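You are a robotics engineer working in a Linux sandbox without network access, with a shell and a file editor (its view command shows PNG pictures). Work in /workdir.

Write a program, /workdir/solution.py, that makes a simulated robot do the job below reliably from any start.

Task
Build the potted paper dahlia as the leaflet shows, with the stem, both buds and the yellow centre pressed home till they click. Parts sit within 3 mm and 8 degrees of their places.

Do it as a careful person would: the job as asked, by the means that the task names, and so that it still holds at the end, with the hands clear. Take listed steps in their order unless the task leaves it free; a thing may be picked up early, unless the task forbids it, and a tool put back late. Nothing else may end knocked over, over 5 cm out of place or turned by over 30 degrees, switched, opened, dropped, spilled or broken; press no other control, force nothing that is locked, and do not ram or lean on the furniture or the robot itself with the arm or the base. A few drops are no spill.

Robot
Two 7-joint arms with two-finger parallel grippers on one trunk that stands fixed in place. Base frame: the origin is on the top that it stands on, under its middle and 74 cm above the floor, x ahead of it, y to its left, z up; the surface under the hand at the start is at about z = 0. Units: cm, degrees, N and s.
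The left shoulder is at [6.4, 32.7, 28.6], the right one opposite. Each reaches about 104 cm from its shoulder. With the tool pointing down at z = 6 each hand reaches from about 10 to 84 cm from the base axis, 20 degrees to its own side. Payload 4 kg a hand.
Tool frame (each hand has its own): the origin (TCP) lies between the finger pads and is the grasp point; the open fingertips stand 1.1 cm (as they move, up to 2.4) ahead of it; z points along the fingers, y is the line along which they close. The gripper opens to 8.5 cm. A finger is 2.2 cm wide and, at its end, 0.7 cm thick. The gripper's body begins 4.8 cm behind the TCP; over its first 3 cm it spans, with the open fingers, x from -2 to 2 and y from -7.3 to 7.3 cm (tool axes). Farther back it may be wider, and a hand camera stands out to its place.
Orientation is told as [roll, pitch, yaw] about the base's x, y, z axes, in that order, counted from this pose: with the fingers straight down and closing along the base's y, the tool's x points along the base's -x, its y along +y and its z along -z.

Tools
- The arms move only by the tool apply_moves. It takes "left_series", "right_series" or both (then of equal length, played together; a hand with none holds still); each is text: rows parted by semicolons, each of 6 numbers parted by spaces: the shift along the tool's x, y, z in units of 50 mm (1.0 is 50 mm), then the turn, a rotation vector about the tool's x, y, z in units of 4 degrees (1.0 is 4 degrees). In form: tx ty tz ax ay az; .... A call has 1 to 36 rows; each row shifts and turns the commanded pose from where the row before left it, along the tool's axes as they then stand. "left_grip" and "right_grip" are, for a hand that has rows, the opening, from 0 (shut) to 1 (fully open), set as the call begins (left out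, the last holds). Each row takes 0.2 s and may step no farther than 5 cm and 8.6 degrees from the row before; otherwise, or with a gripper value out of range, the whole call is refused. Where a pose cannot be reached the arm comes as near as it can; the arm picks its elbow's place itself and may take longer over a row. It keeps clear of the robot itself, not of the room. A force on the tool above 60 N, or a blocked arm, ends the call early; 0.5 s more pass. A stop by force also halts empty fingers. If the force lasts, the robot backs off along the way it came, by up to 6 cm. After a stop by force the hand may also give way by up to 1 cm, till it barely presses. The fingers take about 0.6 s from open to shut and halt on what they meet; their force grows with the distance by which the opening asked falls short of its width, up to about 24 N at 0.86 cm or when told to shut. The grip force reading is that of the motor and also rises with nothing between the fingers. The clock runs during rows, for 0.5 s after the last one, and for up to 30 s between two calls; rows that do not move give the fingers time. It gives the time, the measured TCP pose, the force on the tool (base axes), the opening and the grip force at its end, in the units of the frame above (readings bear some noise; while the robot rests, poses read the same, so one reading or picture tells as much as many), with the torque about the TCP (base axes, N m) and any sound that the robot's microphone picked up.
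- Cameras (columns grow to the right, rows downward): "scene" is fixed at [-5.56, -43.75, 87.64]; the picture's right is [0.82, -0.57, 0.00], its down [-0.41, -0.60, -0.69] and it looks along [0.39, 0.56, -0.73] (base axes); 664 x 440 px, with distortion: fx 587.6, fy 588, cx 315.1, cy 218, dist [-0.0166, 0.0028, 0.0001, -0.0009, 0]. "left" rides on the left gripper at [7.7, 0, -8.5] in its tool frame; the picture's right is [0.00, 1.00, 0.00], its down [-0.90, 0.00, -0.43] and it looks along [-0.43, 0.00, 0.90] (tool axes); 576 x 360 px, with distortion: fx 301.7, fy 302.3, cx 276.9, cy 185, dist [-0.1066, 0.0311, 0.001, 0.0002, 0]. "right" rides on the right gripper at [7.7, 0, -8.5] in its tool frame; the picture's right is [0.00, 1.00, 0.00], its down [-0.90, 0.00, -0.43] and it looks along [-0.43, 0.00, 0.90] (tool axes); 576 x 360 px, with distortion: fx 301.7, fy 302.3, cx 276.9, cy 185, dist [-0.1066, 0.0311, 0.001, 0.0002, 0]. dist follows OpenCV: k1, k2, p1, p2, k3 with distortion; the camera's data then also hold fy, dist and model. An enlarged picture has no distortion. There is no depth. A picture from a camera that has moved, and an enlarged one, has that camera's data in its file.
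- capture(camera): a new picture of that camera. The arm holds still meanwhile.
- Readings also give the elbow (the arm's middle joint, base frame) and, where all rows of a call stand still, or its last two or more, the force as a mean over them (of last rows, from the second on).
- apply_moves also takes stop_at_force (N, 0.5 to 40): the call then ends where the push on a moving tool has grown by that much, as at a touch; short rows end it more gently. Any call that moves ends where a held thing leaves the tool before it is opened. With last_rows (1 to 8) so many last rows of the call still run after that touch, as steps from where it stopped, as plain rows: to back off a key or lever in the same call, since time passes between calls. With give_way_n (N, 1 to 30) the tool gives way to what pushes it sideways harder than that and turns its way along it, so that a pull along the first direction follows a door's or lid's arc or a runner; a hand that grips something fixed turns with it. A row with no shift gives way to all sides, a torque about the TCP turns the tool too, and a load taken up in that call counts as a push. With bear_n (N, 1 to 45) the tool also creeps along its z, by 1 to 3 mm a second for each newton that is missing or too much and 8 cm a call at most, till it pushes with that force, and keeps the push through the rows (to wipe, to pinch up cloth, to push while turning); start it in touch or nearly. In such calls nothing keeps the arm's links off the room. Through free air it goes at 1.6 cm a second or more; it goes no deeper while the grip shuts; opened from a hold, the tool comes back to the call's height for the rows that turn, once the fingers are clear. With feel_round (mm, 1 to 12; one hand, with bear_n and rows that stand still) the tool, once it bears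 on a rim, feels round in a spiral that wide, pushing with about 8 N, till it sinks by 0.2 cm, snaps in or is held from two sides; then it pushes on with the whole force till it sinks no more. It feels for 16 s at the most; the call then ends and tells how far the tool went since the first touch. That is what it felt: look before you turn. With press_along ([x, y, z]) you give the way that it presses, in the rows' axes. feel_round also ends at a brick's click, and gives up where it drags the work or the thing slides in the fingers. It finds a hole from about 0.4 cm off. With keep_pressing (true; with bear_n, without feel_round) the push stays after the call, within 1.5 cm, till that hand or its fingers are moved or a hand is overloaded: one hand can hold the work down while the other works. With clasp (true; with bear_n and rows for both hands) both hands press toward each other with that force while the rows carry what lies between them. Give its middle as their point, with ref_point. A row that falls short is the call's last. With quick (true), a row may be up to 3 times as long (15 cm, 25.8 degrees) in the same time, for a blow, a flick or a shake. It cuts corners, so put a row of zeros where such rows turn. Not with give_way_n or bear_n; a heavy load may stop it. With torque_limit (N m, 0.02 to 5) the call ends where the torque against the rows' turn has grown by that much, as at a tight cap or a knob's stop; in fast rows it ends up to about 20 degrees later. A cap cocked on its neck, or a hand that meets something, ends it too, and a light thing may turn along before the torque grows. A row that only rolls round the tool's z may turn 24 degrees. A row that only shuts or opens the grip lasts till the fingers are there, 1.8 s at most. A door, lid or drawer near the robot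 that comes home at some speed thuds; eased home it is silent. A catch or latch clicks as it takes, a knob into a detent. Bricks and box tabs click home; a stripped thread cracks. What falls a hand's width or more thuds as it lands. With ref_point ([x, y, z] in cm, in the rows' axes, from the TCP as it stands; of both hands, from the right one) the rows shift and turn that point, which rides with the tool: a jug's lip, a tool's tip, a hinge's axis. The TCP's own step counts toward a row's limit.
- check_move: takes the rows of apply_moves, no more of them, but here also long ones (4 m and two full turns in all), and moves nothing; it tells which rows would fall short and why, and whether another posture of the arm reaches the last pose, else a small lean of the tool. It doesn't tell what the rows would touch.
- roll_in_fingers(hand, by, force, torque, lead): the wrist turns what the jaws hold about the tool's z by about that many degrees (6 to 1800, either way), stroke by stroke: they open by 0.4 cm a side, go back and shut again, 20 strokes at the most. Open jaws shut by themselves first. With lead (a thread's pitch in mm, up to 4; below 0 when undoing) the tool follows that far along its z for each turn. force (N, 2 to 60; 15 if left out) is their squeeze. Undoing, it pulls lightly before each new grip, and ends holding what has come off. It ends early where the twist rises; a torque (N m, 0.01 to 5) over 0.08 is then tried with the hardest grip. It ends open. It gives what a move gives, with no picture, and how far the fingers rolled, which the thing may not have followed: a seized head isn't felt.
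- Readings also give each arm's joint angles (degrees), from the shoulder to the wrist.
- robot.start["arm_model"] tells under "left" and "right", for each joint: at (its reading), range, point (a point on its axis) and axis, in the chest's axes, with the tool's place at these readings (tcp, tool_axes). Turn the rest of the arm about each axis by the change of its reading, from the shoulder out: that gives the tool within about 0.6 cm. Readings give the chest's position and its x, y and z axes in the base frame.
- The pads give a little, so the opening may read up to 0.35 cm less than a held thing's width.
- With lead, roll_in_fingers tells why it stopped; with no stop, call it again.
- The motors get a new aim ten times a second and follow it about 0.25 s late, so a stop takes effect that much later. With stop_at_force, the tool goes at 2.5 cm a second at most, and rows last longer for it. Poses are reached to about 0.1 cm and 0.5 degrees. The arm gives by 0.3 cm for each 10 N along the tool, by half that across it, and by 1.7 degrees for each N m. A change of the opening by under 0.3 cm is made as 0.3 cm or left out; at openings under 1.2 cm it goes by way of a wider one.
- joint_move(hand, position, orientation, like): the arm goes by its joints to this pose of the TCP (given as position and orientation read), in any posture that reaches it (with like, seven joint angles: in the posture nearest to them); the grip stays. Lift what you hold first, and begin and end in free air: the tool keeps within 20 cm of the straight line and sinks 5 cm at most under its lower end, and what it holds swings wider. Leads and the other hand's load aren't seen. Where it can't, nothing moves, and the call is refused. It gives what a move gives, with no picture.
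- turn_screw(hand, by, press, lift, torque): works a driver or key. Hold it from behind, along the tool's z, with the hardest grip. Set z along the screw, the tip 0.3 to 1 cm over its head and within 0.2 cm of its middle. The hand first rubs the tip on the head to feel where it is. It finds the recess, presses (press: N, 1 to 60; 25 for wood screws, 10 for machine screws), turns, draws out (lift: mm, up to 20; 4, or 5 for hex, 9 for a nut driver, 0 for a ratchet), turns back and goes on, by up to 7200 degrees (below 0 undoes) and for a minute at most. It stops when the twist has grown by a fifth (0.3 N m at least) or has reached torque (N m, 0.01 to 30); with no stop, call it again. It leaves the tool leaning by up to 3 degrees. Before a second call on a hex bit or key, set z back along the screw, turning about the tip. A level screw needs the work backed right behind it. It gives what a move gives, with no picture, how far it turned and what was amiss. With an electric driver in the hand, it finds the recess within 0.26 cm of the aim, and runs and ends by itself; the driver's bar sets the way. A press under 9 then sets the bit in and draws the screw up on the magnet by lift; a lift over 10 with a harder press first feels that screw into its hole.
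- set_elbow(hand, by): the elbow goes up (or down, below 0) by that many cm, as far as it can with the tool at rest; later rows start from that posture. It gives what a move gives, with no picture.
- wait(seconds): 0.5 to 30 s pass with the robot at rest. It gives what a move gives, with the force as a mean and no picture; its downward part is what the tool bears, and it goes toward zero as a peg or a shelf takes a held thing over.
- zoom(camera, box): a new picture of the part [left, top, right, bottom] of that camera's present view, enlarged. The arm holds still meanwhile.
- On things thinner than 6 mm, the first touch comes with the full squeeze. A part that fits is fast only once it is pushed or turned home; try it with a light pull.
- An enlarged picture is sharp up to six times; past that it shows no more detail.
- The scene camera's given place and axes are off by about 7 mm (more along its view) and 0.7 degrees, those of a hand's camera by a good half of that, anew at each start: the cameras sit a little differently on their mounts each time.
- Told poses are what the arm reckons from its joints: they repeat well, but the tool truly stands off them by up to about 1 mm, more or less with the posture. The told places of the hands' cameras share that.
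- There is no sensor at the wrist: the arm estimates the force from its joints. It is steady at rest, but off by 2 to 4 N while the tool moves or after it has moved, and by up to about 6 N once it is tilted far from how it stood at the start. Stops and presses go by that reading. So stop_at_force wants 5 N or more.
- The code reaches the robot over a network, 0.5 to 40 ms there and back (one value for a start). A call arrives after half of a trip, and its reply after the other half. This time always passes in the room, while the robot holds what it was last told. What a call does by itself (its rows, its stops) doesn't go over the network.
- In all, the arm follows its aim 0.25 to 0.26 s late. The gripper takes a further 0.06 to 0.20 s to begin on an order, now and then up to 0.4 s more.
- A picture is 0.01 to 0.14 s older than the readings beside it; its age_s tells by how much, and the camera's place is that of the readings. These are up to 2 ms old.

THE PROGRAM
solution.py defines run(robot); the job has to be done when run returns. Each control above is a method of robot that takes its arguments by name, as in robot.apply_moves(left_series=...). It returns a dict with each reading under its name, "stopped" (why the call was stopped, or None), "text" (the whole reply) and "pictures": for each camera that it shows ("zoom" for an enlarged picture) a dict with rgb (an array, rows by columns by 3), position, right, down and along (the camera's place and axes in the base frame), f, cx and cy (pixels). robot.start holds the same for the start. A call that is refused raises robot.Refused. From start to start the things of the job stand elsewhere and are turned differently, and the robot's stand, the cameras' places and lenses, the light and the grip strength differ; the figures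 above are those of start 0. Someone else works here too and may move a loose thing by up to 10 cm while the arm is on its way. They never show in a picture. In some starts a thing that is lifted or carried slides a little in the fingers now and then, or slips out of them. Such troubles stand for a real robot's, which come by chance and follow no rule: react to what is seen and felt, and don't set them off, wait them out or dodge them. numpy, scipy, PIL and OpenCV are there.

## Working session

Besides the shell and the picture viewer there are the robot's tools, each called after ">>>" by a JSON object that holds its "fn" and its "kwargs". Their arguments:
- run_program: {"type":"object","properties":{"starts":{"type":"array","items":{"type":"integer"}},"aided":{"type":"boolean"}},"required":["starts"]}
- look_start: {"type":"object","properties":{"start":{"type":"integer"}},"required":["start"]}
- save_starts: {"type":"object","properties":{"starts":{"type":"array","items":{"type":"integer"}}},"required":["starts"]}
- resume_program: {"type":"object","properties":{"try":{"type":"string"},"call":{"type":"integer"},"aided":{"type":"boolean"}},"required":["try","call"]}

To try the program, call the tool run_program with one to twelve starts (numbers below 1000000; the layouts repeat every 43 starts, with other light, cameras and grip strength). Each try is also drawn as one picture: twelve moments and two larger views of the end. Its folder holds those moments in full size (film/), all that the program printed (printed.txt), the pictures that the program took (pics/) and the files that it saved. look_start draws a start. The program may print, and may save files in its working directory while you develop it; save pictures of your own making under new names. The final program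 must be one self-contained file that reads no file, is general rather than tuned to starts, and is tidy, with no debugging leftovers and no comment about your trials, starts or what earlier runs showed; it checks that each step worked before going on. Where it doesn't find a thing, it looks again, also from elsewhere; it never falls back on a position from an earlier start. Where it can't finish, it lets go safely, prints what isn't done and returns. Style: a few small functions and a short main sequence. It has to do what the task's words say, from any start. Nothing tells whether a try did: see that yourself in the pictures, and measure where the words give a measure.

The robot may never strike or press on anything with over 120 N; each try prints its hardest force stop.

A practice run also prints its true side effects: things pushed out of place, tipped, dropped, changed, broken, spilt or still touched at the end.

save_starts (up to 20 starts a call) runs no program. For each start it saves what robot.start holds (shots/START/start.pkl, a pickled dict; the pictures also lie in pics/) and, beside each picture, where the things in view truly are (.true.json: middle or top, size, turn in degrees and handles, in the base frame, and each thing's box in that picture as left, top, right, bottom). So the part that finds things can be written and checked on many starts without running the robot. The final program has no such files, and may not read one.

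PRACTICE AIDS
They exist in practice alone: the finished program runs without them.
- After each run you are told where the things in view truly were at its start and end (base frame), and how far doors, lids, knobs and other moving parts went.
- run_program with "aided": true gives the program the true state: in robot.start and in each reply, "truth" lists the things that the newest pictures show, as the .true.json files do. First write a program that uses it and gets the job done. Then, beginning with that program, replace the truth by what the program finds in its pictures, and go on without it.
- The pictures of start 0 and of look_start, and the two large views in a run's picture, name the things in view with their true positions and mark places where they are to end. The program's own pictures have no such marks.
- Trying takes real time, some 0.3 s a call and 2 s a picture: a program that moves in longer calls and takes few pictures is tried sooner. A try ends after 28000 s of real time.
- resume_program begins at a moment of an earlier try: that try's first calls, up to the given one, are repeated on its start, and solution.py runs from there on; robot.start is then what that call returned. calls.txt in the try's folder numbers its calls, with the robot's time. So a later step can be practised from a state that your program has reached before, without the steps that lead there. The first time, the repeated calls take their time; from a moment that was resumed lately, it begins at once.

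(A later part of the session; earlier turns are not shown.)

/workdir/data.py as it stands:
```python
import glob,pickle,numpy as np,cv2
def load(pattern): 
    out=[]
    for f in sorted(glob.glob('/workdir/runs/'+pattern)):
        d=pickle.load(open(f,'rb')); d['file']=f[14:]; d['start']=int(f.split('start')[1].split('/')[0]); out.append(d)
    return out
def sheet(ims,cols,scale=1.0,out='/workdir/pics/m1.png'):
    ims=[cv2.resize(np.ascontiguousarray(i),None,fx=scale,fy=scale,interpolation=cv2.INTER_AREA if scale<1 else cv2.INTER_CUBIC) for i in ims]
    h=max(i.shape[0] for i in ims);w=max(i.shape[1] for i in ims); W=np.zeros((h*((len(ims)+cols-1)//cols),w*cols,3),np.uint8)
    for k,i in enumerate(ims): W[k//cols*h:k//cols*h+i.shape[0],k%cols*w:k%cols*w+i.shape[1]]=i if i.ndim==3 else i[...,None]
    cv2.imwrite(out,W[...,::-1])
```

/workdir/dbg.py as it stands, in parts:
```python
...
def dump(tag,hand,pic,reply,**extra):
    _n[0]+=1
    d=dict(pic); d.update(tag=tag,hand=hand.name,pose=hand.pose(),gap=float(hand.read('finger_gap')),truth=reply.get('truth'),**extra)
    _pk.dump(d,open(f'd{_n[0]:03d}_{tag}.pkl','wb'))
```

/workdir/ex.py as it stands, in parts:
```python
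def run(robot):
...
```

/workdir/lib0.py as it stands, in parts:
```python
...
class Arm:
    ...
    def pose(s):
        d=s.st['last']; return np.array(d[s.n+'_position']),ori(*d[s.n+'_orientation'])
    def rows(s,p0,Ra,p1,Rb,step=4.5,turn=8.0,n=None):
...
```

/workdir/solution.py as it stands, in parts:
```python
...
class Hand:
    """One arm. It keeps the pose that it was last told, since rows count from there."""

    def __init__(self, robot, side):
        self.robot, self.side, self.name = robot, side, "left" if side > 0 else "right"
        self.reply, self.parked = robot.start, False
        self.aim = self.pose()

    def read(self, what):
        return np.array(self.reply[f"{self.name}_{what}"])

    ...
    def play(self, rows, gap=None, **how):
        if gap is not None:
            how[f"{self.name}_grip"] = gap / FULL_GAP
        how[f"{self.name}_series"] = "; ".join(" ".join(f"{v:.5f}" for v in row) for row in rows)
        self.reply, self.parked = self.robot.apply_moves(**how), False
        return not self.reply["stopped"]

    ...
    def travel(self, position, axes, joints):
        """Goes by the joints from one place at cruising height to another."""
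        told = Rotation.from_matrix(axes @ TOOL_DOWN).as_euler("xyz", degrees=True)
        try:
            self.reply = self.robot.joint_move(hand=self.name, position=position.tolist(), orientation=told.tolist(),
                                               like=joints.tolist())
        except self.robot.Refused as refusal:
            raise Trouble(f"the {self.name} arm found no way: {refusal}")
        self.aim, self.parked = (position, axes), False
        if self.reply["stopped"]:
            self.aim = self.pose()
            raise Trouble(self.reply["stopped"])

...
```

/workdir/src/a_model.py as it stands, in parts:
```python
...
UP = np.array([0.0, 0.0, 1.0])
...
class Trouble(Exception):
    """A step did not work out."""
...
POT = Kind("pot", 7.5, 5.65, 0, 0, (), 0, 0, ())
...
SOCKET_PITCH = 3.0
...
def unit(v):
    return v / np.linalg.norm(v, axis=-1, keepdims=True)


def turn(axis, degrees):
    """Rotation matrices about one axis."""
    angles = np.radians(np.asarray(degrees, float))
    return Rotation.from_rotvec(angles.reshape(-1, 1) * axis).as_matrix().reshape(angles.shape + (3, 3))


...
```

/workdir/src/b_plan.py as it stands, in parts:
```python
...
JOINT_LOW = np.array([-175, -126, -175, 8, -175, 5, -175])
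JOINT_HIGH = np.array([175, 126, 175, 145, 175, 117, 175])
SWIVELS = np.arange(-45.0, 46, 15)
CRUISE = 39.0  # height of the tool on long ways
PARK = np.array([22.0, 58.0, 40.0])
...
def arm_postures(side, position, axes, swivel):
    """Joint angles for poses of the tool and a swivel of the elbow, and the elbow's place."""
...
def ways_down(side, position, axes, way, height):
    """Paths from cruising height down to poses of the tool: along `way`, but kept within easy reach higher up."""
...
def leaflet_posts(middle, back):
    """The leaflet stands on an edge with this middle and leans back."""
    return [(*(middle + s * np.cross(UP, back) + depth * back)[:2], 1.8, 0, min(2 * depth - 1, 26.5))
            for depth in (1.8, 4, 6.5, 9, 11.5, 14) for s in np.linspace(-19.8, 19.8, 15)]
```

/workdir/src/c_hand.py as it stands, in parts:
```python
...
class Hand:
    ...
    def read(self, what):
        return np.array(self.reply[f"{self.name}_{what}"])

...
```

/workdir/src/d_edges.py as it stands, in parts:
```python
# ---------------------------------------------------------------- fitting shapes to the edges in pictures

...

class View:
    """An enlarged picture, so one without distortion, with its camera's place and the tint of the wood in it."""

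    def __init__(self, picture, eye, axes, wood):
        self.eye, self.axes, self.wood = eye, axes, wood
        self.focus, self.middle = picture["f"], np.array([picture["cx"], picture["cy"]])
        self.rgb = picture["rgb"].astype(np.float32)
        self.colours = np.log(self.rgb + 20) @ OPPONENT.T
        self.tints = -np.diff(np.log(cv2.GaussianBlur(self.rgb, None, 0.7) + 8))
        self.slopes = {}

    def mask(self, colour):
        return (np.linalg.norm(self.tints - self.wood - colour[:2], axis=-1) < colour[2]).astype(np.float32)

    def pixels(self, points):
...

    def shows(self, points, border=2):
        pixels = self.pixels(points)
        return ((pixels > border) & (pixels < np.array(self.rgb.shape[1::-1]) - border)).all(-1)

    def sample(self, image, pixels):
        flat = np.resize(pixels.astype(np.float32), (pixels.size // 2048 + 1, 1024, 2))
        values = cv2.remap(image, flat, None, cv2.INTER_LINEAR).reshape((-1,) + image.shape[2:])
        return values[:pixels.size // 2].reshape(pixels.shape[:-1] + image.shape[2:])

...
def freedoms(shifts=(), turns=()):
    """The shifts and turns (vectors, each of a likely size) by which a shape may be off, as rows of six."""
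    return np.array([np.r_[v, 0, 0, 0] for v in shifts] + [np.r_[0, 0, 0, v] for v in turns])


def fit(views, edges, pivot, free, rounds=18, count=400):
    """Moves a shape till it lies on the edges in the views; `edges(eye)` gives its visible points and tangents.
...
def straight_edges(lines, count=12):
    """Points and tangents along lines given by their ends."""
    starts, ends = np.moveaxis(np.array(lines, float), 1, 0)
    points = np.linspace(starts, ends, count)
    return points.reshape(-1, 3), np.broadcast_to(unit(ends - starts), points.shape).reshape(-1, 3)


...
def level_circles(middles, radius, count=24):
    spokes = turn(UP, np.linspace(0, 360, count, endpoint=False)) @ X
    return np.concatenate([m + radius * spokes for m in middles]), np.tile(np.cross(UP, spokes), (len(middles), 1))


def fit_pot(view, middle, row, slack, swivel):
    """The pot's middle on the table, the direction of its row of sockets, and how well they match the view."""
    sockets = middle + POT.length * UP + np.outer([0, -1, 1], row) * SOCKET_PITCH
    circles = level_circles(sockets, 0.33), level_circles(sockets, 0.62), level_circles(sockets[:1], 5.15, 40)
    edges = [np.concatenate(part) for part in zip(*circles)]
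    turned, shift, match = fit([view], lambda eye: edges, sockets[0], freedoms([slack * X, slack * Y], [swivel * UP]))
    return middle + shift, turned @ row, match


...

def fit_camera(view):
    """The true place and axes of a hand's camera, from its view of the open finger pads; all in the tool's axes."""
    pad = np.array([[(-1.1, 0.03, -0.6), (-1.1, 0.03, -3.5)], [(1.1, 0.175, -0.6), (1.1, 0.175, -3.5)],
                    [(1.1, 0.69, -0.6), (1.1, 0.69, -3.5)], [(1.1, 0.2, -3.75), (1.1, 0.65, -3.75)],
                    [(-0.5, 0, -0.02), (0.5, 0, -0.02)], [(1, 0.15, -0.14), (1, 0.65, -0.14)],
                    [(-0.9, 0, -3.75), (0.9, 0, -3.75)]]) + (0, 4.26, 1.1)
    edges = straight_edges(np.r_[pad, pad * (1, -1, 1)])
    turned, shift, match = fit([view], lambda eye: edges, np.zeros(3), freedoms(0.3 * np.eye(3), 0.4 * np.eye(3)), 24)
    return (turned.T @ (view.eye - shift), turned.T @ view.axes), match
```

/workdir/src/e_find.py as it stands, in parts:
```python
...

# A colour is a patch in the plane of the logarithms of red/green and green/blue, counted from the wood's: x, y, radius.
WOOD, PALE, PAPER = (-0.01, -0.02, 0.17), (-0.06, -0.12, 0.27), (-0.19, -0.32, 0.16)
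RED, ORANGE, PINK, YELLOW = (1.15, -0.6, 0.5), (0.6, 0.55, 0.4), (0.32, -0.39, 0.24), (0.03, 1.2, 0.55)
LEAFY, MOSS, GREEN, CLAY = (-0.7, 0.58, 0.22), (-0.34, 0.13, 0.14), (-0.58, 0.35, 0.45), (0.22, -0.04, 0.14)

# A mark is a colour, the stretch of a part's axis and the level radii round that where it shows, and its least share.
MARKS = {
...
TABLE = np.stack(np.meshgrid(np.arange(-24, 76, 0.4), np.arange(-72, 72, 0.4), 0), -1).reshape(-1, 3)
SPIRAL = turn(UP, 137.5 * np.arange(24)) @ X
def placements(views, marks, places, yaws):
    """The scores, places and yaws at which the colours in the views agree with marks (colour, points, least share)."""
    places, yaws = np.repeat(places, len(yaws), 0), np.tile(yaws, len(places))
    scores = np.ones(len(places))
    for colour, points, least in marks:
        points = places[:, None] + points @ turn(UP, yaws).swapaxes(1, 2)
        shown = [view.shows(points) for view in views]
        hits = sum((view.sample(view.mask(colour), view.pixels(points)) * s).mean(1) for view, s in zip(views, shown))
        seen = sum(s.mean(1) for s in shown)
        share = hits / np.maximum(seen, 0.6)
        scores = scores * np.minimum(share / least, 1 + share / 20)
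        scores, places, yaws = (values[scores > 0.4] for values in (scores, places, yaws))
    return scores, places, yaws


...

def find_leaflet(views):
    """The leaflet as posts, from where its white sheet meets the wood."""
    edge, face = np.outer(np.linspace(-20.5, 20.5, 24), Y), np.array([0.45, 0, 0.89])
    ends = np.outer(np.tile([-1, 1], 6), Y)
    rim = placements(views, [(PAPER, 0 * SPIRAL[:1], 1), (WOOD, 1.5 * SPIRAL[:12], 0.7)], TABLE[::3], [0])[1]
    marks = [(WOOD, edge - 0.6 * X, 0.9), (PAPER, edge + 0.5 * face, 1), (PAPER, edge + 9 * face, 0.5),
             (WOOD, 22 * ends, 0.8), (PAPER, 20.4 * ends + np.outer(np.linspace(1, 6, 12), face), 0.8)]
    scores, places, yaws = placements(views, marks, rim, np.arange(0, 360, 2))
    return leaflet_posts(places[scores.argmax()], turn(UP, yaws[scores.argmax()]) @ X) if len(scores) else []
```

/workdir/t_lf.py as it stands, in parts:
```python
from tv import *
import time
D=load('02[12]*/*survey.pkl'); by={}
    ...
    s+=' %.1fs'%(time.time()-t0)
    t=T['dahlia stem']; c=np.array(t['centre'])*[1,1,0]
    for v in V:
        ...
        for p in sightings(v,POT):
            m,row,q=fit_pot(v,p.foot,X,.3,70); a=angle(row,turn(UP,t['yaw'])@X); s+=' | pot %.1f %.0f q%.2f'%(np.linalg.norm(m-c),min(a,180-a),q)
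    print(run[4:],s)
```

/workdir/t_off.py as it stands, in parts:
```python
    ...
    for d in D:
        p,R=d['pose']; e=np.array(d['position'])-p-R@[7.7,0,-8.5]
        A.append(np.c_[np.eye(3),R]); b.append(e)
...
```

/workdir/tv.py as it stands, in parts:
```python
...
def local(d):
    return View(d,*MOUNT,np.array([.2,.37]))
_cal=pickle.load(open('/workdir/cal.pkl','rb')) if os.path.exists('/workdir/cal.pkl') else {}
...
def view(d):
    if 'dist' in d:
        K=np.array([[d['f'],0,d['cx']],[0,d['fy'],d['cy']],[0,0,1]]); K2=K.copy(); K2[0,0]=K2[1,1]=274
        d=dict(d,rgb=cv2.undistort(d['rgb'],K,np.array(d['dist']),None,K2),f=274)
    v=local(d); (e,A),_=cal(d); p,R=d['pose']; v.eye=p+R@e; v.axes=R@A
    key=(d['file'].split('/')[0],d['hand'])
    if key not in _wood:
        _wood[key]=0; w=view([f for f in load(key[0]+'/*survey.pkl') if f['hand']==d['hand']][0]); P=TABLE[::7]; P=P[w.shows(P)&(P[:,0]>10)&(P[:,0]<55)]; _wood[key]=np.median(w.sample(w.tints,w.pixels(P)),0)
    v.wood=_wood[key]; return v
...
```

View /workdir/pics/m1.png

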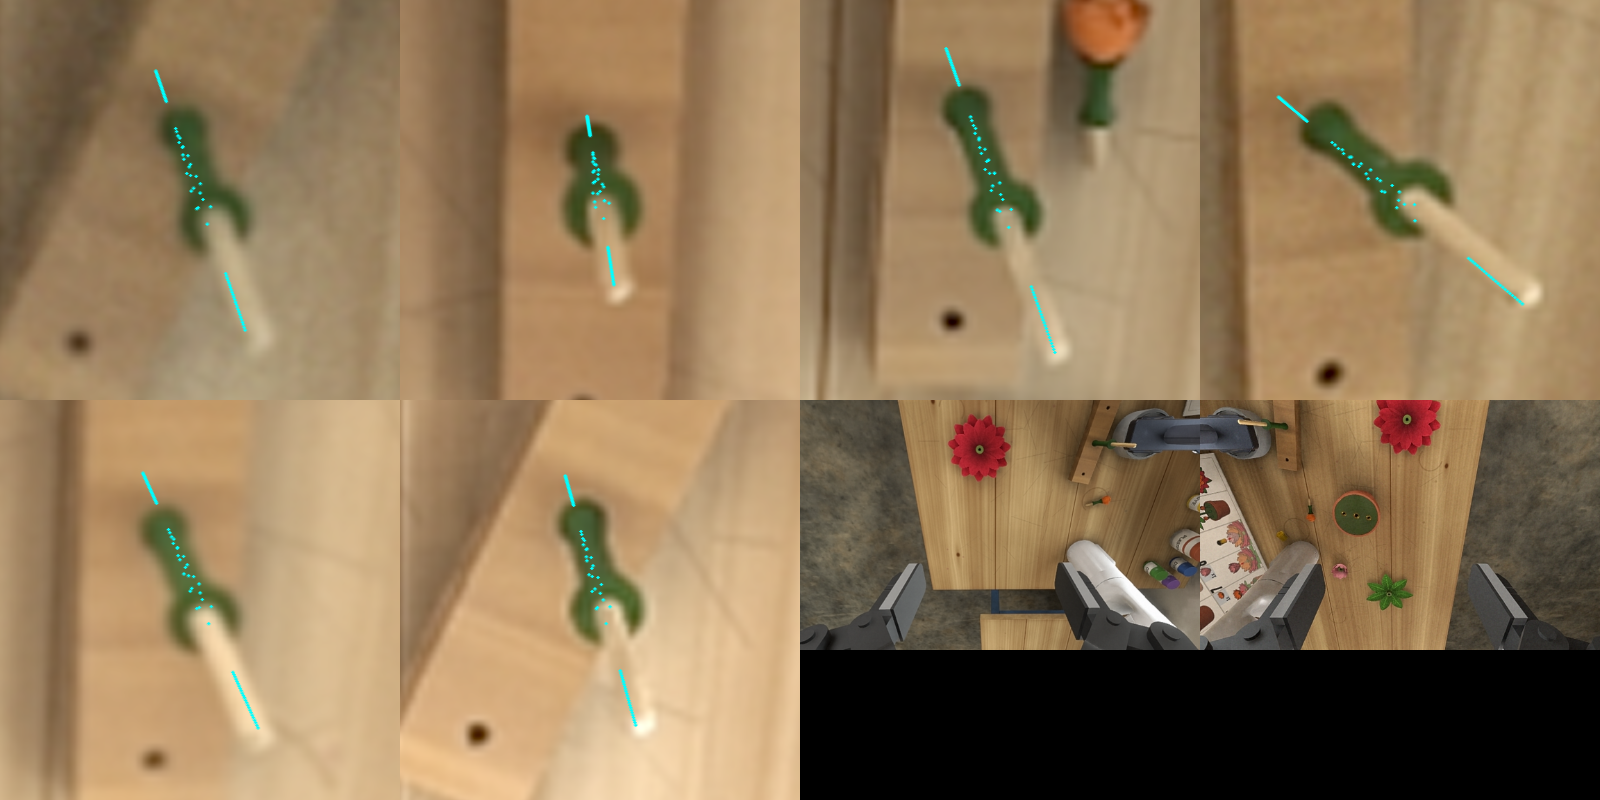

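```bash
cd /workdir && python3 - <<'EOF'
s=open('src/e_find.py').read()
s=s.replace("WOOD, PALE, PAPER = (-0.01, -0.02, 0.17), (-0.06, -0.12, 0.27), (-0.19, -0.32, 0.16)","WOOD, PAPER = (0, 0, 0.24), (-0.19, -0.32, 0.15)").replace("PALE","WOOD")
s=s.replace('''(PAPER, 20.4 * ends + np.outer(np.linspace(1, 6, 12), face), 0.8)]''','''(PAPER, 20.4 * ends + np.outer(np.linspace(1, 6, 12), face), 0.8),
             (GREEN, np.concatenate([edge + up * face for up in range(2, 16)]), 0.02)]''')
open('src/e_find.py','w').write(s)
s=open('src/d_edges.py').read()
old=s[s.index('def fit_pot'):s.index('def fit_camera')]
s=s.replace(old,'''def fit_level(view, parts, pivot, slack, yaws):
    """Fits level edges, given round a pivot, starting from each of the yaws; gives the pivot, the turn and the match."""
    fits = []
    for first in turn(UP, yaws):
        points, tangents = (np.concatenate(part) @ first.T for part in zip(*parts))
        free = freedoms([slack * X, slack * Y], [min(30 * slack, 12) * UP])
        turned, shift, match = fit([view], lambda eye: (pivot + points, tangents), pivot, free)
        fits.append((pivot + shift, turned @ first, match))
    return max(fits, key=lambda found: found[2])


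def fit_pot(view, middle, slack, yaws):
    """The pot's middle on the table, the direction of its row of sockets, and how well they match the view."""
    sockets = np.outer([0, -1, 1], SOCKET_PITCH * X)
    parts = level_circles(sockets, 0.33), level_circles(sockets, 0.62), level_circles(sockets[:1], 5.15, 40)
    top, turned, match = fit_level(view, parts, middle + POT.length * UP, slack, yaws)
    return top * (1, 1, 0), turned @ X, match


def fit_block(view, middle):
    """The direction of the drilled block, from the outline of its top and its spare holes."""
    corners = np.array([(9.2, 2.2, 0), (-9.2, 2.2, 0), (-9.2, -2.2, 0), (9.2, -2.2, 0)])
    parts = straight_edges(np.stack([corners, np.roll(corners, 1, 0)], 1)), level_circles([7 * X, -7 * X], 0.36, 12)
    return fit_level(view, parts, middle * (1, 1, 0) + 2.8 * UP, 0.3, np.arange(0, 180, 20))[1] @ X


''')
open('src/d_edges.py','w').write(s)
EOF
sed -i 's/fit_pot(v,p.foot,X,.3,70)/fit_pot(v,p.foot,.4,np.arange(0,180,30))/' t_lf.py; python3 t_lf.py 2>&1 | cut -c1-200 | sed 's/leaflet truth None //'; python3 t_find.py 2>&1 | cut -c1-130 | grep -v FALSE
```

```text
start1 found [58.  4.  0.] 5.6s | stem 0.4 block 0 | pot 0.2 0 q0.35 | pot 0.1 0 q0.61
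start10 leaflet off 0.5 along 0.5 ang 0.0 6.9s | stem 0.2 block 0 | pot 0.3 0 q0.53
start2 leaflet off 0.3 along 0.1 ang 1.0 7.3s | stem 0.2 block 1 | pot 0.3 1 q0.57
start20 found [59.  1.  0.] 7.3s | stem 0.2 block 0 | stem 1.9 block 0 | stem 0.6 block 1 | pot 0.0 1 q0.62 | pot 0.1 0 q0.47
start22 found [60.  3.  0.] 10.3s | stem 0.5 block 0 | pot 0.3 0 q0.60 | pot 0.1 0 q0.59
start26 leaflet off 0.1 along 0.5 ang 0.0 8.4s | stem 0.3 block 0 | pot 0.3 1 q0.60
start3 found [ 57. -21.   0.] 9.4s | stem 0.8 block 0 | stem 1.8 block 1 | stem 0.6 block 0 | stem 1.7 block 0 | pot 0.1 1 q0.53
start36 found [57.  4.  0.] 6.4s | stem 0.4 block 0 | pot 0.3 0 q0.59 | pot 0.1 0 q0.61
start37 leaflet off 0.5 along -0.5 ang 1.0 6.2s | stem 0.4 block 0 | pot 0.2 0 q0.63
start41 found [57.  9.  0.] 5.4s | stem 0.5 block 0 | pot 0.2 1 q0.59
start5 found [-12.  26.   0.] 9.4s | stem 0.2 block 80 | stem 0.8 block 80 | pot 0.5 1 q0.58
start7 found [57.  2.  0.] 6.0s | stem 0.5 block 0 | pot 0.2 1 q0.57 | pot 0.2 0 q0.61
start43 found [59. 19.  0.] 6.9s | stem 0.8 block 0 | stem 1.8 block 0 | pot 0.2 0 q0.55
start44 found [58.  5.  0.] 5.1s | stem 0.6 block 0 | pot 0.3 1 q0.37 | pot 0.5 0 q0.63
start45 leaflet off 0.3 along 0.1 ang 1.0 6.2s | stem 0.5 block 0 | pot 0.3 1 q0.57
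start46 found [ 57. -21.   0.] 4.9s | stem 0.4 block 1 | stem 0.3 block 0 | stem 1.9 block 0 | pot 0.1 1 q0.61
start47 found [76. 23.  0.] 5.6s | stem 0.5 block 0 | pot 0.2 1 q0.58
start48 found [-13.  26.   0.] 11.8s | stem 0.5 block 79 | stem 0.6 block 80 | pot 0.5 0 q0.59
start49 found [56. -0.  0.] 7.6s | stem 0.6 block 0 | pot 0.3 0 q0.58 | pot 0.3 0 q0.64
start50 found [57.  2.  0.] 6.7s | stem 0.5 block 1 | pot 0.2 1 q0.63 | pot 0.2 0 q0.64
start51 found [59.  4.  0.] 7.9s | stem 0.3 block 84 | stem 0.7 block 84 | pot 0.2 1 q0.63
start52 found [60. 11.  0.] 6.7s | stem 0.4 block 1 | pot 0.6 2 q0.50
start53 leaflet off 0.6 along -0.7 ang 2.0 7.8s | stem 0.6 block 0 | pot 0.5 1 q0.63
start54 leaflet off 0.4 along -0.8 ang 1.0 7.0s | stem 0.5 block 0 | pot 0.2 0 q0.64
Traceback (most recent call last):
  File "/workdir/t_find.py", line 19, in <module>
    S=sorted([(s,p,i) for i,v in enumerate(V) for s,p in sightings(v,k)],key=lambda a:-a[0]); used=set()
ValueError: The truth value of an array with more than one element is ambiguous. Use a.any() or a.all()
```

```bash
cd /workdir && python3 - <<'EOF'
s=open('src/d_edges.py').read()
old=s[s.index('    def shows'):s.index('    def sample')]
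s=s.replace(old,'''    def shows(self, pixels):
        """Whether pixels lie in the picture and clear of the open fingers."""
        across, down = np.moveaxis(pixels - self.middle, -1, 0) / self.focus
        return ((pixels > 1) & (pixels + 2 < self.rgb.shape[1::-1])).all(-1) & ((down < 0.16) | (abs(across) < 0.36))

''')
s=s.replace('''        self.tints = -np.diff(np.log(cv2.GaussianBlur(self.rgb, None, 0.7) + 8))
''','''        self.tints = np.log(cv2.GaussianBlur(self.rgb, None, 0.7) + 8) @ TINTS.T
''').replace('''        return (np.linalg.norm(self.tints - self.wood - colour[:2], axis=-1) < colour[2]).astype(np.float32)
''','''        red, yellow, light = np.moveaxis(self.tints - self.wood, -1, 0)
        like = (np.hypot(red - colour.red, yellow - colour.yellow) < colour.spread) & (light > colour.darkest)
        return like.astype(np.float32)
''').replace('''

class View:''','''TINTS = np.array([[1, -1, 0], [0, 1, -1], [0.33, 0.34, 0.33]], np.float32)  # red, yellow, brightness
Colour = namedtuple("Colour", "red yellow spread darkest", defaults=[-9])  # in logarithms, counted from the wood's


class View:''',1)
open('src/d_edges.py','w').write(s)
s=open('src/e_find.py').read()
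old=s[s.index('# A colour is'):s.index('# A mark is')]
s=s.replace(old,'''WOOD, PAPER, CLAY = Colour(0, 0, 0.24), Colour(-0.19, -0.32, 0.15, -0.3), Colour(0.22, -0.04, 0.14)
RED, ORANGE, PINK = Colour(1.15, -0.6, 0.5), Colour(0.6, 0.55, 0.4), Colour(0.32, -0.39, 0.24)
YELLOW, GREEN = Colour(0.03, 1.2, 0.55), Colour(-0.58, 0.35, 0.45)
LEAFY, MOSS = Colour(-0.7, 0.58, 0.22), Colour(-0.34, 0.13, 0.14)

''')
old=s[s.index('        shown = [view'):s.index('        share = hits')]
s=s.replace(old,'''        hits = seen = 0
        for view in views:
            pixels = view.pixels(points)
            shown = view.shows(pixels)
            hits, seen = hits + (view.sample(view.mask(colour), pixels) * shown).mean(1), seen + shown.mean(1)
''')
open('src/e_find.py','w').write(s)
s=open('tv.py').read()
s=s.replace("np.array([.2,.37])","np.array([.2,.37,4.8])").replace("w.shows(P)","w.shows(w.pixels(P))")
open('tv.py','w').write(s)
s=open('t_lf.py').read()
s=s[:s.index("    t=T['dahlia stem']")]+"    print(run[4:],s)\n"
open('t_lf.py','w').write(s)
s=open('t_find.py').read()
s=s.replace("from tv import *","from tv import *\nimport tv; exec(open('src/e_find.py').read().replace('return [pose for score, pose in','return [(score,pose) for score, pose in'),tv.__dict__); sightings=tv.sightings")
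open('t_find.py','w').write(s)
EOF
python3 t_lf.py 2>&1 | cut -c1-200 | sed 's/leaflet truth None //' | paste - - ; python3 t_find.py > o.txt 2>&1; grep -v FALSE o.txt | cut -c1-130; grep FALSE o.txt | awk '{print $4,$5}' | sort | uniq -c
```

```text
start1 found [58.  4.  0.] 2.2s	start10 leaflet off 0.5 along 0.5 ang 0.0 3.1s
start2 leaflet off 0.3 along 0.1 ang 1.0 3.0s	start20 found [59.  1.  0.] 2.5s
start22 found [60.  3.  0.] 2.6s	start26 leaflet off 0.2 along -0.7 ang 2.0 3.2s
start3 found [ 57. -21.   0.] 1.8s	start36 found [57.  4.  0.] 3.2s
start37 leaflet off 0.4 along -1.7 ang 1.0 2.6s	start41 found [57.  9.  0.] 2.6s
start5 found [] 2.6s	start7 found [57.  2.  0.] 2.5s
start43 found [59. 19.  0.] 3.3s	start44 found [58.  5.  0.] 3.0s
start45 leaflet off 0.3 along 0.1 ang 1.0 3.8s	start46 found [ 57. -21.   0.] 2.0s
start47 found [76. 23.  0.] 3.5s	start48 found [] 2.7s
start49 found [74. 29.  0.] 2.1s	start50 found [75. 30.  0.] 2.0s
start51 found [59.  4.  0.] 1.8s	start52 found [60. 11.  0.] 3.3s
start53 leaflet off 0.6 along -0.7 ang 2.0 2.8s	start54 leaflet off 0.4 along -0.8 ang 1.0 3.4s
WEAK 022_start51 dahlia bud 0.81 [46.8, -11.3, 0.8] [(np.float64(0.81), 2)]
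dahlia stem 24 score min/med 1.14 1.18 err med/max 0.5 0.78 ang 0.0
dahlia bud 48 score min/med 0.81 1.0 err med/max 0.35 0.83 ang 11.0
leaf ring 24 score min/med 1.01 1.07 err med/max 0.52 1.16 ang 0.0
large petal ring 24 score min/med 1.05 1.09 err med/max 0.32 0.83 ang 0.0
medium petal ring 24 score min/med 0.87 1.05 err med/max 0.33 0.72 ang 0.0
small petal ring 24 score min/med 1.0 1.04 err med/max 0.32 0.92 ang 0.0
dahlia centre 24 score min/med 0.96 1.05 err med/max 0.24 0.84 ang 0.0
plaster-filled pot 24 score min/med 0.96 1.0 err med/max 0.19 0.53 ang 0.0
0.4319478968779246 s per view
     49 dahlia centre
     76 dahlia stem
      1 leaf ring
```

```bash
cd /workdir && sed -i 's/(WOOD, 22 \* ends, 0.8)/(WOOD, 22.5 * ends + 1.5 * X, 0.8)/' src/e_find.py && python3 - <<'EOF'
import sys; sys.path.insert(0,'/workdir')
from tv import *
import tv
old=tv.placements
def pl(views,marks,places,yaws):
    r=old(views,marks,places,yaws)
    if len(marks)>3 and len(r[0]):
        i=r[0].argmax(); p,y=r[1][i],r[2][i]; out=[]
        for c,pts,l in marks:
            P=p+pts@turn(UP,y).T; h=sum((v.sample(v.mask(c),v.pixels(P))*v.shows(v.pixels(P))).mean() for v in views); s=sum(v.shows(v.pixels(P)).mean() for v in views); out.append(round(float(h/max(s,.6)),2))
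        far=np.linalg.norm(r[1]-p,axis=1)>8
        print(run[4:],p[:2].round(),y,r[0][i].round(2),out,'other',r[0][far].max().round(2) if far.any() else '')
    return r
tv.placements=pl
for run in sorted({f.split('/')[-2] for f in glob.glob('runs/02[12]*/*survey.pkl')}): find_leaflet([view(d) for d in load(run+'/*survey.pkl')])
EOF
```

```text
start1 [58.  4.] 358 1.08 [0.94, 0.95, 0.64, 1.0, 0.8, 0.02] other 0.67
start10 [53.  7.] 356 0.97 [1.0, 0.87, 0.6, 1.0, 0.85, 0.02] other 
start2 [55.  9.] 8 1.04 [0.96, 0.92, 0.66, 1.0, 0.98, 0.02] other 
start20 [59.  1.] 2 0.86 [1.0, 0.88, 0.72, 1.0, 1.0, 0.02] other 
start22 [60.  3.] 356 0.83 [1.0, 0.89, 0.72, 1.0, 1.0, 0.02] other 0.41
start26 [51.  4.] 0 0.98 [0.99, 0.86, 0.59, 0.89, 0.99, 0.02] other 
start3 [ 57. -21.] 354 1.07 [0.97, 0.97, 0.65, 1.0, 0.96, 0.02] other 0.7
start36 [57.  4.] 354 0.91 [0.91, 0.88, 0.68, 1.0, 1.0, 0.02] other 
start37 [52.  8.] 6 0.63 [0.7, 0.74, 0.72, 0.9, 0.81, 0.02] other 
start41 [57.  9.] 344 0.95 [0.95, 0.95, 0.7, 0.89, 1.0, 0.02] other 
start7 [76. 31.] 294 0.65 [0.93, 0.56, 0.62, 0.83, 0.83, 0.05] other 0.57
start43 [59. 19.] 6 0.59 [1.0, 0.99, 0.7, 1.0, 1.0, 0.01] other 
start44 [58.  5.] 358 1.16 [0.98, 0.98, 0.68, 1.0, 1.0, 0.02] other 
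start45 [55.  9.] 8 1.13 [0.99, 0.99, 0.66, 1.0, 1.0, 0.02] other 
start46 [ 57. -21.] 354 1.14 [1.0, 0.96, 0.64, 0.99, 0.88, 0.02] other 0.85
start47 [76. 23.] 288 0.73 [0.72, 0.95, 0.59, 0.83, 0.7, 0.05] other 0.42
start49 [74. 29.] 294 0.82 [0.91, 0.72, 0.61, 0.83, 0.83, 0.03] other 0.6
start50 [75. 30.] 294 0.76 [0.92, 0.67, 0.53, 0.83, 0.83, 0.05] other 0.66
start51 [59.  4.] 4 1.09 [0.96, 0.91, 0.64, 1.0, 1.0, 0.02] other 
start52 [60. 11.] 2 0.57 [0.72, 1.0, 0.66, 0.67, 1.0, 0.02] other 
start53 [53.  6.] 358 0.92 [0.82, 0.89, 0.7, 1.0, 1.0, 0.02] other 
start54 [55.  2.] 4 0.79 [0.8, 0.88, 0.72, 0.73, 0.99, 0.02] other 0.62
```

```bash
cd /workdir && python3 - <<'EOF'
s=open('src/e_find.py').read()
old=s[s.index('def find_leaflet'):]
s=s.replace(old,'''def find_leaflet(views):
    """The leaflet, which faces the robot, as posts; it is known by where its white sheet meets the wood."""
    edge, face = np.outer(np.linspace(-20.5, 20.5, 24), Y), np.array([0.45, 0, 0.89])
    ends = np.outer(np.tile([-1, 1], 6), Y)
    rim = placements(views, [(PAPER, 0 * SPIRAL[:1], 1), (WOOD, 1.5 * SPIRAL[:12], 0.7)], TABLE[::3], [0])[1]
    marks = [(WOOD, edge - 0.6 * X, 0.9), (PAPER, edge + 0.5 * face, 1), (PAPER, edge + 9 * face, 0.5),
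             (WOOD, 22.5 * ends + 1.5 * X, 0.8), (PAPER, 20.4 * ends + np.outer(np.linspace(1, 6, 12), face), 0.8)]
    scores, places, yaws = placements(views, marks, rim, np.arange(0, 360, 2))
    backs = turn(UP, yaws) @ X
    scores *= (backs * unit(places)).sum(1) > 0.25
    return leaflet_posts(places[scores.argmax()], backs[scores.argmax()]) if scores.any() else []


''')
open('src/e_find.py','w').write(s)
EOF
python3 t_lf.py 2>&1 | cut -c1-200 | sed 's/leaflet truth None //' | paste - - -
python3 - <<'EOF'
import sys; sys.path.insert(0,'/workdir')
from tv import *
# which lookouts are within reach
D=np.diag([-1.,1,-1])
for x,y in ((34,8),(34,40),(20,20),(46,20),(20,52),(46,50),(40,-10),(30,25),(45,0)):
    out=[]
    for yaw in range(-180,180,45):
        j=arm_postures(1,np.array([x,y,42.]),turn(UP,yaw)@D,SWIVELS)[0]; out.append(f'{yaw}:{np.minimum(j-JOINT_LOW,JOINT_HIGH-j).min(-1).max():.0f}')
    print(x,y,*out)
EOF
```

```text
start1 found [58.  4.  0.] 1.9s	start10 leaflet off 0.5 along 0.5 ang 0.0 2.8s	start2 leaflet off 0.3 along 0.1 ang 1.0 2.7s
start20 found [59.  1.  0.] 2.2s	start22 found [60.  3.  0.] 2.5s	start26 leaflet off 0.2 along -0.7 ang 2.0 2.9s
start3 found [ 57. -21.   0.] 1.6s	start36 found [57.  4.  0.] 3.0s	start37 leaflet off -59.7 along 27.6 ang 175.0 2.6s
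start41 found [57.  9.  0.] 2.6s	start5 found [-10.  26.   0.] 2.4s	start7 found [57.  2.  0.] 2.7s
start43 found [59. 19.  0.] 3.6s	start44 found [58.  5.  0.] 2.7s	start45 leaflet off 0.3 along 0.1 ang 1.0 3.6s
start46 found [ 57. -21.   0.] 2.0s	start47 found [57. -4.  0.] 3.7s	start48 found [-12.  26.   0.] 2.6s
start49 found [56. -0.  0.] 2.2s	start50 found [57.  2.  0.] 2.1s	start51 found [59.  4.  0.] 1.8s
start52 found [60. 11.  0.] 3.3s	start53 leaflet off 0.6 along -0.7 ang 2.0 3.1s	start54 leaflet off 0.5 along 0.4 ang 1.0 3.4s
34 8 -180:22 -135:22 -90:22 -45:7 0:22 45:22 90:22 135:22
34 40 -180:23 -135:23 -90:23 -45:23 0:14 45:23 90:23 135:23
20 20 -180:20 -135:20 -90:20 -45:17 0:20 45:20 90:20 135:20
46 20 -180:20 -135:20 -90:20 -45:20 0:20 45:20 90:20 135:20
20 52 -180:22 -135:22 -90:22 -45:22 0:22 45:15 90:22 135:22
46 50 -180:19 -135:19 -90:19 -45:19 0:19 45:19 90:19 135:19
40 -10 -180:7 -135:7 -90:7 -45:6 0:7 45:7 90:7 135:7
30 25 -180:22 -135:22 -90:22 -45:22 0:22 45:22 90:22 135:22
45 0 -180:13 -135:13 -90:13 -45:10 0:13 45:13 90:13 135:13
```

```bash
cd /workdir && python3 - <<'EOF'
s=open('src/e_find.py').read()
old=s[s.index('def find_leaflet'):]
s=s.replace(old,'''def find_leaflet(views):
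    """The leaflet as posts, if it stands ahead of the robot; it is known by where its white sheet meets the wood."""
    edge, face = np.outer(np.linspace(-20.5, 20.5, 24), Y), np.array([0.45, 0, 0.89])
    ends = np.outer(np.tile([-1, 1], 6), Y)
    rim = placements(views, [(PAPER, 0 * SPIRAL[:1], 1), (WOOD, 1.5 * SPIRAL[:12], 0.6)], TABLE[TABLE[:, 0] > 20], [0])[1]
    marks = [(WOOD, edge - 0.8 * X, 0.9), (PAPER, edge + 0.7 * face, 0.9), (PAPER, edge + 9 * face, 0.5),
             (WOOD, 22.5 * ends + 1.5 * X, 0.8), (PAPER, 20.2 * ends + np.outer(np.linspace(1, 6, 12), face), 0.8)]
    scores, places, yaws = placements(views, marks, rim, np.arange(-50, 51, 2))
    best = scores >= 0.97 * scores.max(initial=0)
    return leaflet_posts(places[best].mean(0), turn(UP, yaws[best].mean()) @ X) if scores.any() else []


''')
open('src/e_find.py','w').write(s)
EOF
python3 t_lf.py 2>&1 | cut -c1-200 | sed 's/leaflet truth None //' | paste - - -
cat > src/c_hand.py <<'EOF'
# ---------------------------------------------------------------- a hand and its camera

TOOL_DOWN = np.diag([-1.0, 1.0, -1.0])
FULL_GAP = 8.5
STILL = np.zeros((1, 6))
CAMERA = np.array([7.7, 0, -8.5]), turn(Y, -25.5) @ turn(UP, 90)  # its place and axes on the tool, as built
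PICTURE, LENS_MIDDLE, LENS_FOCUS = np.array([576, 360]), np.array([277, 185]), 302


class Hand:
    """One arm. It keeps the pose that it was last told, since rows count from there."""

    def __init__(self, robot, side):
        self.robot, self.side, self.name = robot, side, "left" if side > 0 else "right"
        self.reply, self.parked = robot.start, False
        self.aim = self.pose()
        self.mount, self.wood = CAMERA, None
        self.load = None

    def read(self, what):
        return np.array(self.reply[f"{self.name}_{what}"])

    def pose(self):
        told = Rotation.from_euler("xyz", self.read("orientation"), degrees=True)
        return self.read("position"), told.as_matrix() @ TOOL_DOWN

    def note(self, reply):
        """Takes in the reply to a move; false if the move was stopped."""
        self.reply, self.parked = reply, False
        if reply["stopped"]:
            self.aim = self.pose()
            if "left the tool" in reply["stopped"] and self.load:
                kind, self.load = self.load.kind, None
                raise Trouble(f"the {kind.name} slipped out of the fingers")
        return not reply["stopped"]

    def play(self, rows, gap=None, **how):
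        if gap is not None:
            how[f"{self.name}_grip"] = gap / FULL_GAP
        how[f"{self.name}_series"] = "; ".join(" ".join(f"{v:.5f}" for v in row) for row in rows)
        return self.note(self.robot.apply_moves(**how))

    def follow(self, path, axes, step, **how):
        """Goes straight through the places of a path while turning to `axes`; false if it was stopped."""
        position, turned = self.aim
        rows = []
        for place in np.atleast_2d(path):
            spin = Rotation.from_matrix(turned.T @ axes).as_rotvec(degrees=True)
            count = int(max(np.linalg.norm(place - position) / step, np.linalg.norm(spin) / 6)) + 1
            for i in range(count):
                now = turned @ Rotation.from_rotvec(spin * i / count, degrees=True).as_matrix()
                rows.append(np.r_[now.T @ (place - position) / 5, spin / 4] / count)
            position, turned = place, axes
        self.aim = position, axes
        return all(self.play(rows[i:i + 36], **how) for i in range(0, len(rows), 36))

    def move(self, path, axes=None, step=3.5, **how):
        """Follows a path through free air."""
        done = self.follow(path, self.aim[1] if axes is None else axes, step, **how)
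        position, axes = self.pose()
        if not done or np.linalg.norm(position - self.aim[0]) > 0.6 or min(np.diag(axes.T @ self.aim[1])) < 0.999:
            self.aim = position, axes
            raise Trouble(f"the {self.name} arm did not get where it was to go")

    def touch(self, goal, step=0.15):
        """Goes slowly to a place unless it meets something first; gives how far short of it it stands."""
        self.follow(goal, self.aim[1], step, stop_at_force=6)
        return np.linalg.norm(self.read("position") - goal)

    def press(self, force, rows=10, **how):
        """Bears straight down and then eases off; true if something clicked."""
        down = (self.aim[1].T @ -UP).tolist()
        self.play(STILL.repeat(rows, 0), bear_n=force, press_along=down, **how)
        clicked = "snap" in self.reply.get("heard", "")
        self.play(STILL.repeat(6, 0), bear_n=1, press_along=down)
        self.aim = self.pose()
        return clicked

    def grip(self, gap):
        self.play(STILL, gap)
        return self.read("finger_gap")

    def rise(self, height=CRUISE):
        position, axes = self.aim
        if position[2] < height - 11:
            self.move(ways_down(self.side, position[None], axes[None], UP, height)[0, 3::-1])
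        elif position[2] < height - 1:
            self.move(np.r_[position[:2], height])

    def travel(self, position, axes, joints=None, direct=False):
        """Goes by the joints to a pose at cruising height; by way of one in easy reach if it has to."""
        if joints is None:
            postures = arm_postures(self.side, position, axes, SWIVELS)[0]
            margin = np.minimum(postures - JOINT_LOW, JOINT_HIGH - postures).min(-1)
            joints = postures[(np.minimum(margin, 20) - np.abs(SWIVELS) / 10).argmax()]
        told = Rotation.from_matrix(axes @ TOOL_DOWN).as_euler("xyz", degrees=True)
        try:
            reply = self.robot.joint_move(hand=self.name, position=position.tolist(), orientation=told.tolist(),
                                          like=joints.tolist())
        except self.robot.Refused as refusal:
            if direct:
                raise Trouble(f"the {self.name} arm found no way: {refusal}")
            self.travel(np.array([40, 25 * self.side, 45.0]), turn(UP, 90 * self.side) @ TOOL_DOWN, direct=True)
            return self.travel(position, axes, joints, direct=True)
        self.aim = position, axes
        if not self.note(reply):
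            raise Trouble(f"the {self.name} arm was stopped on its way")

    def park(self):
        if not self.parked:
            self.rise()
            self.travel(PARK * (1, self.side, 1), turn(UP, 90 * self.side) @ TOOL_DOWN)
            self.parked = True

    def zoom(self, box):
        return self.robot.zoom(camera=self.name, box=[int(v) for v in box])["pictures"]["zoom"]

    def look(self, point=None, size=0):
        """A view of all that the camera sees, or of a stretch of this size round a point."""
        position, axes = self.pose()
        eye, frame = position + axes @ self.mount[0], axes @ self.mount[1]
        middle = half = PICTURE / 2
        if point is not None:
            ahead = (point - eye) @ frame
            slope = ahead[:2] / ahead[2]
            half = half * np.clip(LENS_FOCUS * size / ahead[2] / PICTURE[1], 1 / 6, 1)
            middle = np.clip(LENS_MIDDLE + LENS_FOCUS * slope / (1 + 0.1 * slope @ slope), half, PICTURE - half)
        return View(self.zoom(np.r_[middle - half, middle + half]), eye, frame, self.wood)

    def calibrate(self):
        """Above the table, with open fingers: learns how the camera sits on the hand and how it shows the wood."""
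        self.mount, match = fit_camera(View(self.zoom((80, 130, 480, 360)), *CAMERA, None))
        view = self.look()
        pixels = view.pixels(TABLE[(abs(TABLE[:, 0] - 32) < 20) & (abs(TABLE[:, 1]) < 55)])
        self.wood = np.median(view.sample(view.tints, pixels[view.shows(pixels)]), 0)


EOF
python3 - <<'EOF'
import sys; sys.path.insert(0,'/workdir')
from tv import *
print(MOUNT[1].round(3),(turn(Y,-25.5)@turn(UP,90)).round(3))
EOF
cat /workdir/t_plan2.py
```

```text
start1 found [58.  4.  0.] 1.1s	start10 leaflet off 0.6 along -0.3 ang 2.0 1.2s	start2 leaflet off 0.2 along -0.5 ang 1.0 1.0s
start20 found [59.  1.  0.] 0.8s	start22 found [60.  3.  0.] 0.9s	start26 leaflet off 0.2 along -0.7 ang 2.0 1.3s
start3 found [ 57. -21.   0.] 0.8s	start36 found [57.  4.  0.] 1.1s	start37 leaflet off 0.2 along 0.7 ang 1.0 1.2s
start41 found [57.  9.  0.] 1.0s	start5 found [75. 30.  0.] 1.6s	start7 found [57.  1.  0.] 1.1s
start43 found [59. 19.  0.] 0.8s	start44 found [58.  5.  0.] 1.2s	start45 leaflet off 0.2 along -0.3 ang 0.5 1.1s
start46 found [ 57. -21.   0.] 0.8s	start47 found [57. -3.  0.] 1.1s	start48 found [75. 52.  0.] 1.6s
start49 found [56. -1.  0.] 1.0s	start50 found [57.  2.  0.] 1.0s	start51 found [59.  5.  0.] 0.9s
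start52 found [59. 12.  0.] 0.7s	start53 leaflet off 0.6 along -0.3 ang 1.0 1.3s	start54 leaflet off 0.0 along 0.0 ang 0.0 1.4s
[[ 0.    -0.902 -0.431]
 [ 1.     0.     0.   ]
 [ 0.    -0.431  0.902]] [[ 0.    -0.903 -0.431]
 [ 1.     0.     0.   ]
 [ 0.    -0.431  0.903]]
from t_plan import *
def why(s,name,idx=0,early=True):
    T=things(s); pot=[t for t in T if 'pot' in t['name']][0]
    t=[t for t in T if t['name']==name][idx]; k=NAMES[name]; pose=tpose(t,k); print(s,t)
    G={'pot':[(*pot['centre'][:2],5.65,0,7.5)],'robot':ROBOT_POSTS,'table':[TABLE_POST]}
    for q in T:
        if q['name']=='leaflet': b=turn(UP,q['yaw']+90)@X; G['lf']=leaflet_posts(np.array(q['centre'])-9.65*b,b)
    for side in(1,-1):
        for lean in k.leans:
            held=held_pose(k,lean)
            flat = unit(np.cross(UP, pose.axis)); across = unit(Y - held.axis * held.axis[1])
            first = np.c_[pose.axis, flat, np.cross(pose.axis, flat)] @ [held.axis, across, np.cross(held.axis, across)]
            axes=turn(pose.axis,[0,180])@first; axes=axes[[axes[:,2,2].argmin()]]
            paths=ways_down(side,pose.foot-axes@held.foot,axes,unit(-axes[...,2]+.2*UP),39)
            j,_=arm_postures(side,paths[:,None],axes[:,None,None],SWIVELS[:,None]); m=np.minimum(j-JOINT_LOW,JOINT_HIGH-j).min(-2)[0]; b=m.min(1).argmax()
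            C=paths[0][:,None]+HAND_BALLS[:,:3]@axes[0].T; F=finger_balls(k.opening); CF=paths[0][:,None]+F[:,:3]@axes[0].T
            print(side,lean,'margin',m[b].min().round(),'j',m[b].argmin()+1,{g:round(float(clearance(C,HAND_BALLS[:,3],p).min()),1) for g,p in G.items()},'fing',{g:round(float(clearance(CF,F[:,3],p).min()),2) for g,p in G.items()})
why(22,'dahlia centre'); why(26,'dahlia centre'); why(5,'dahlia bud')
```

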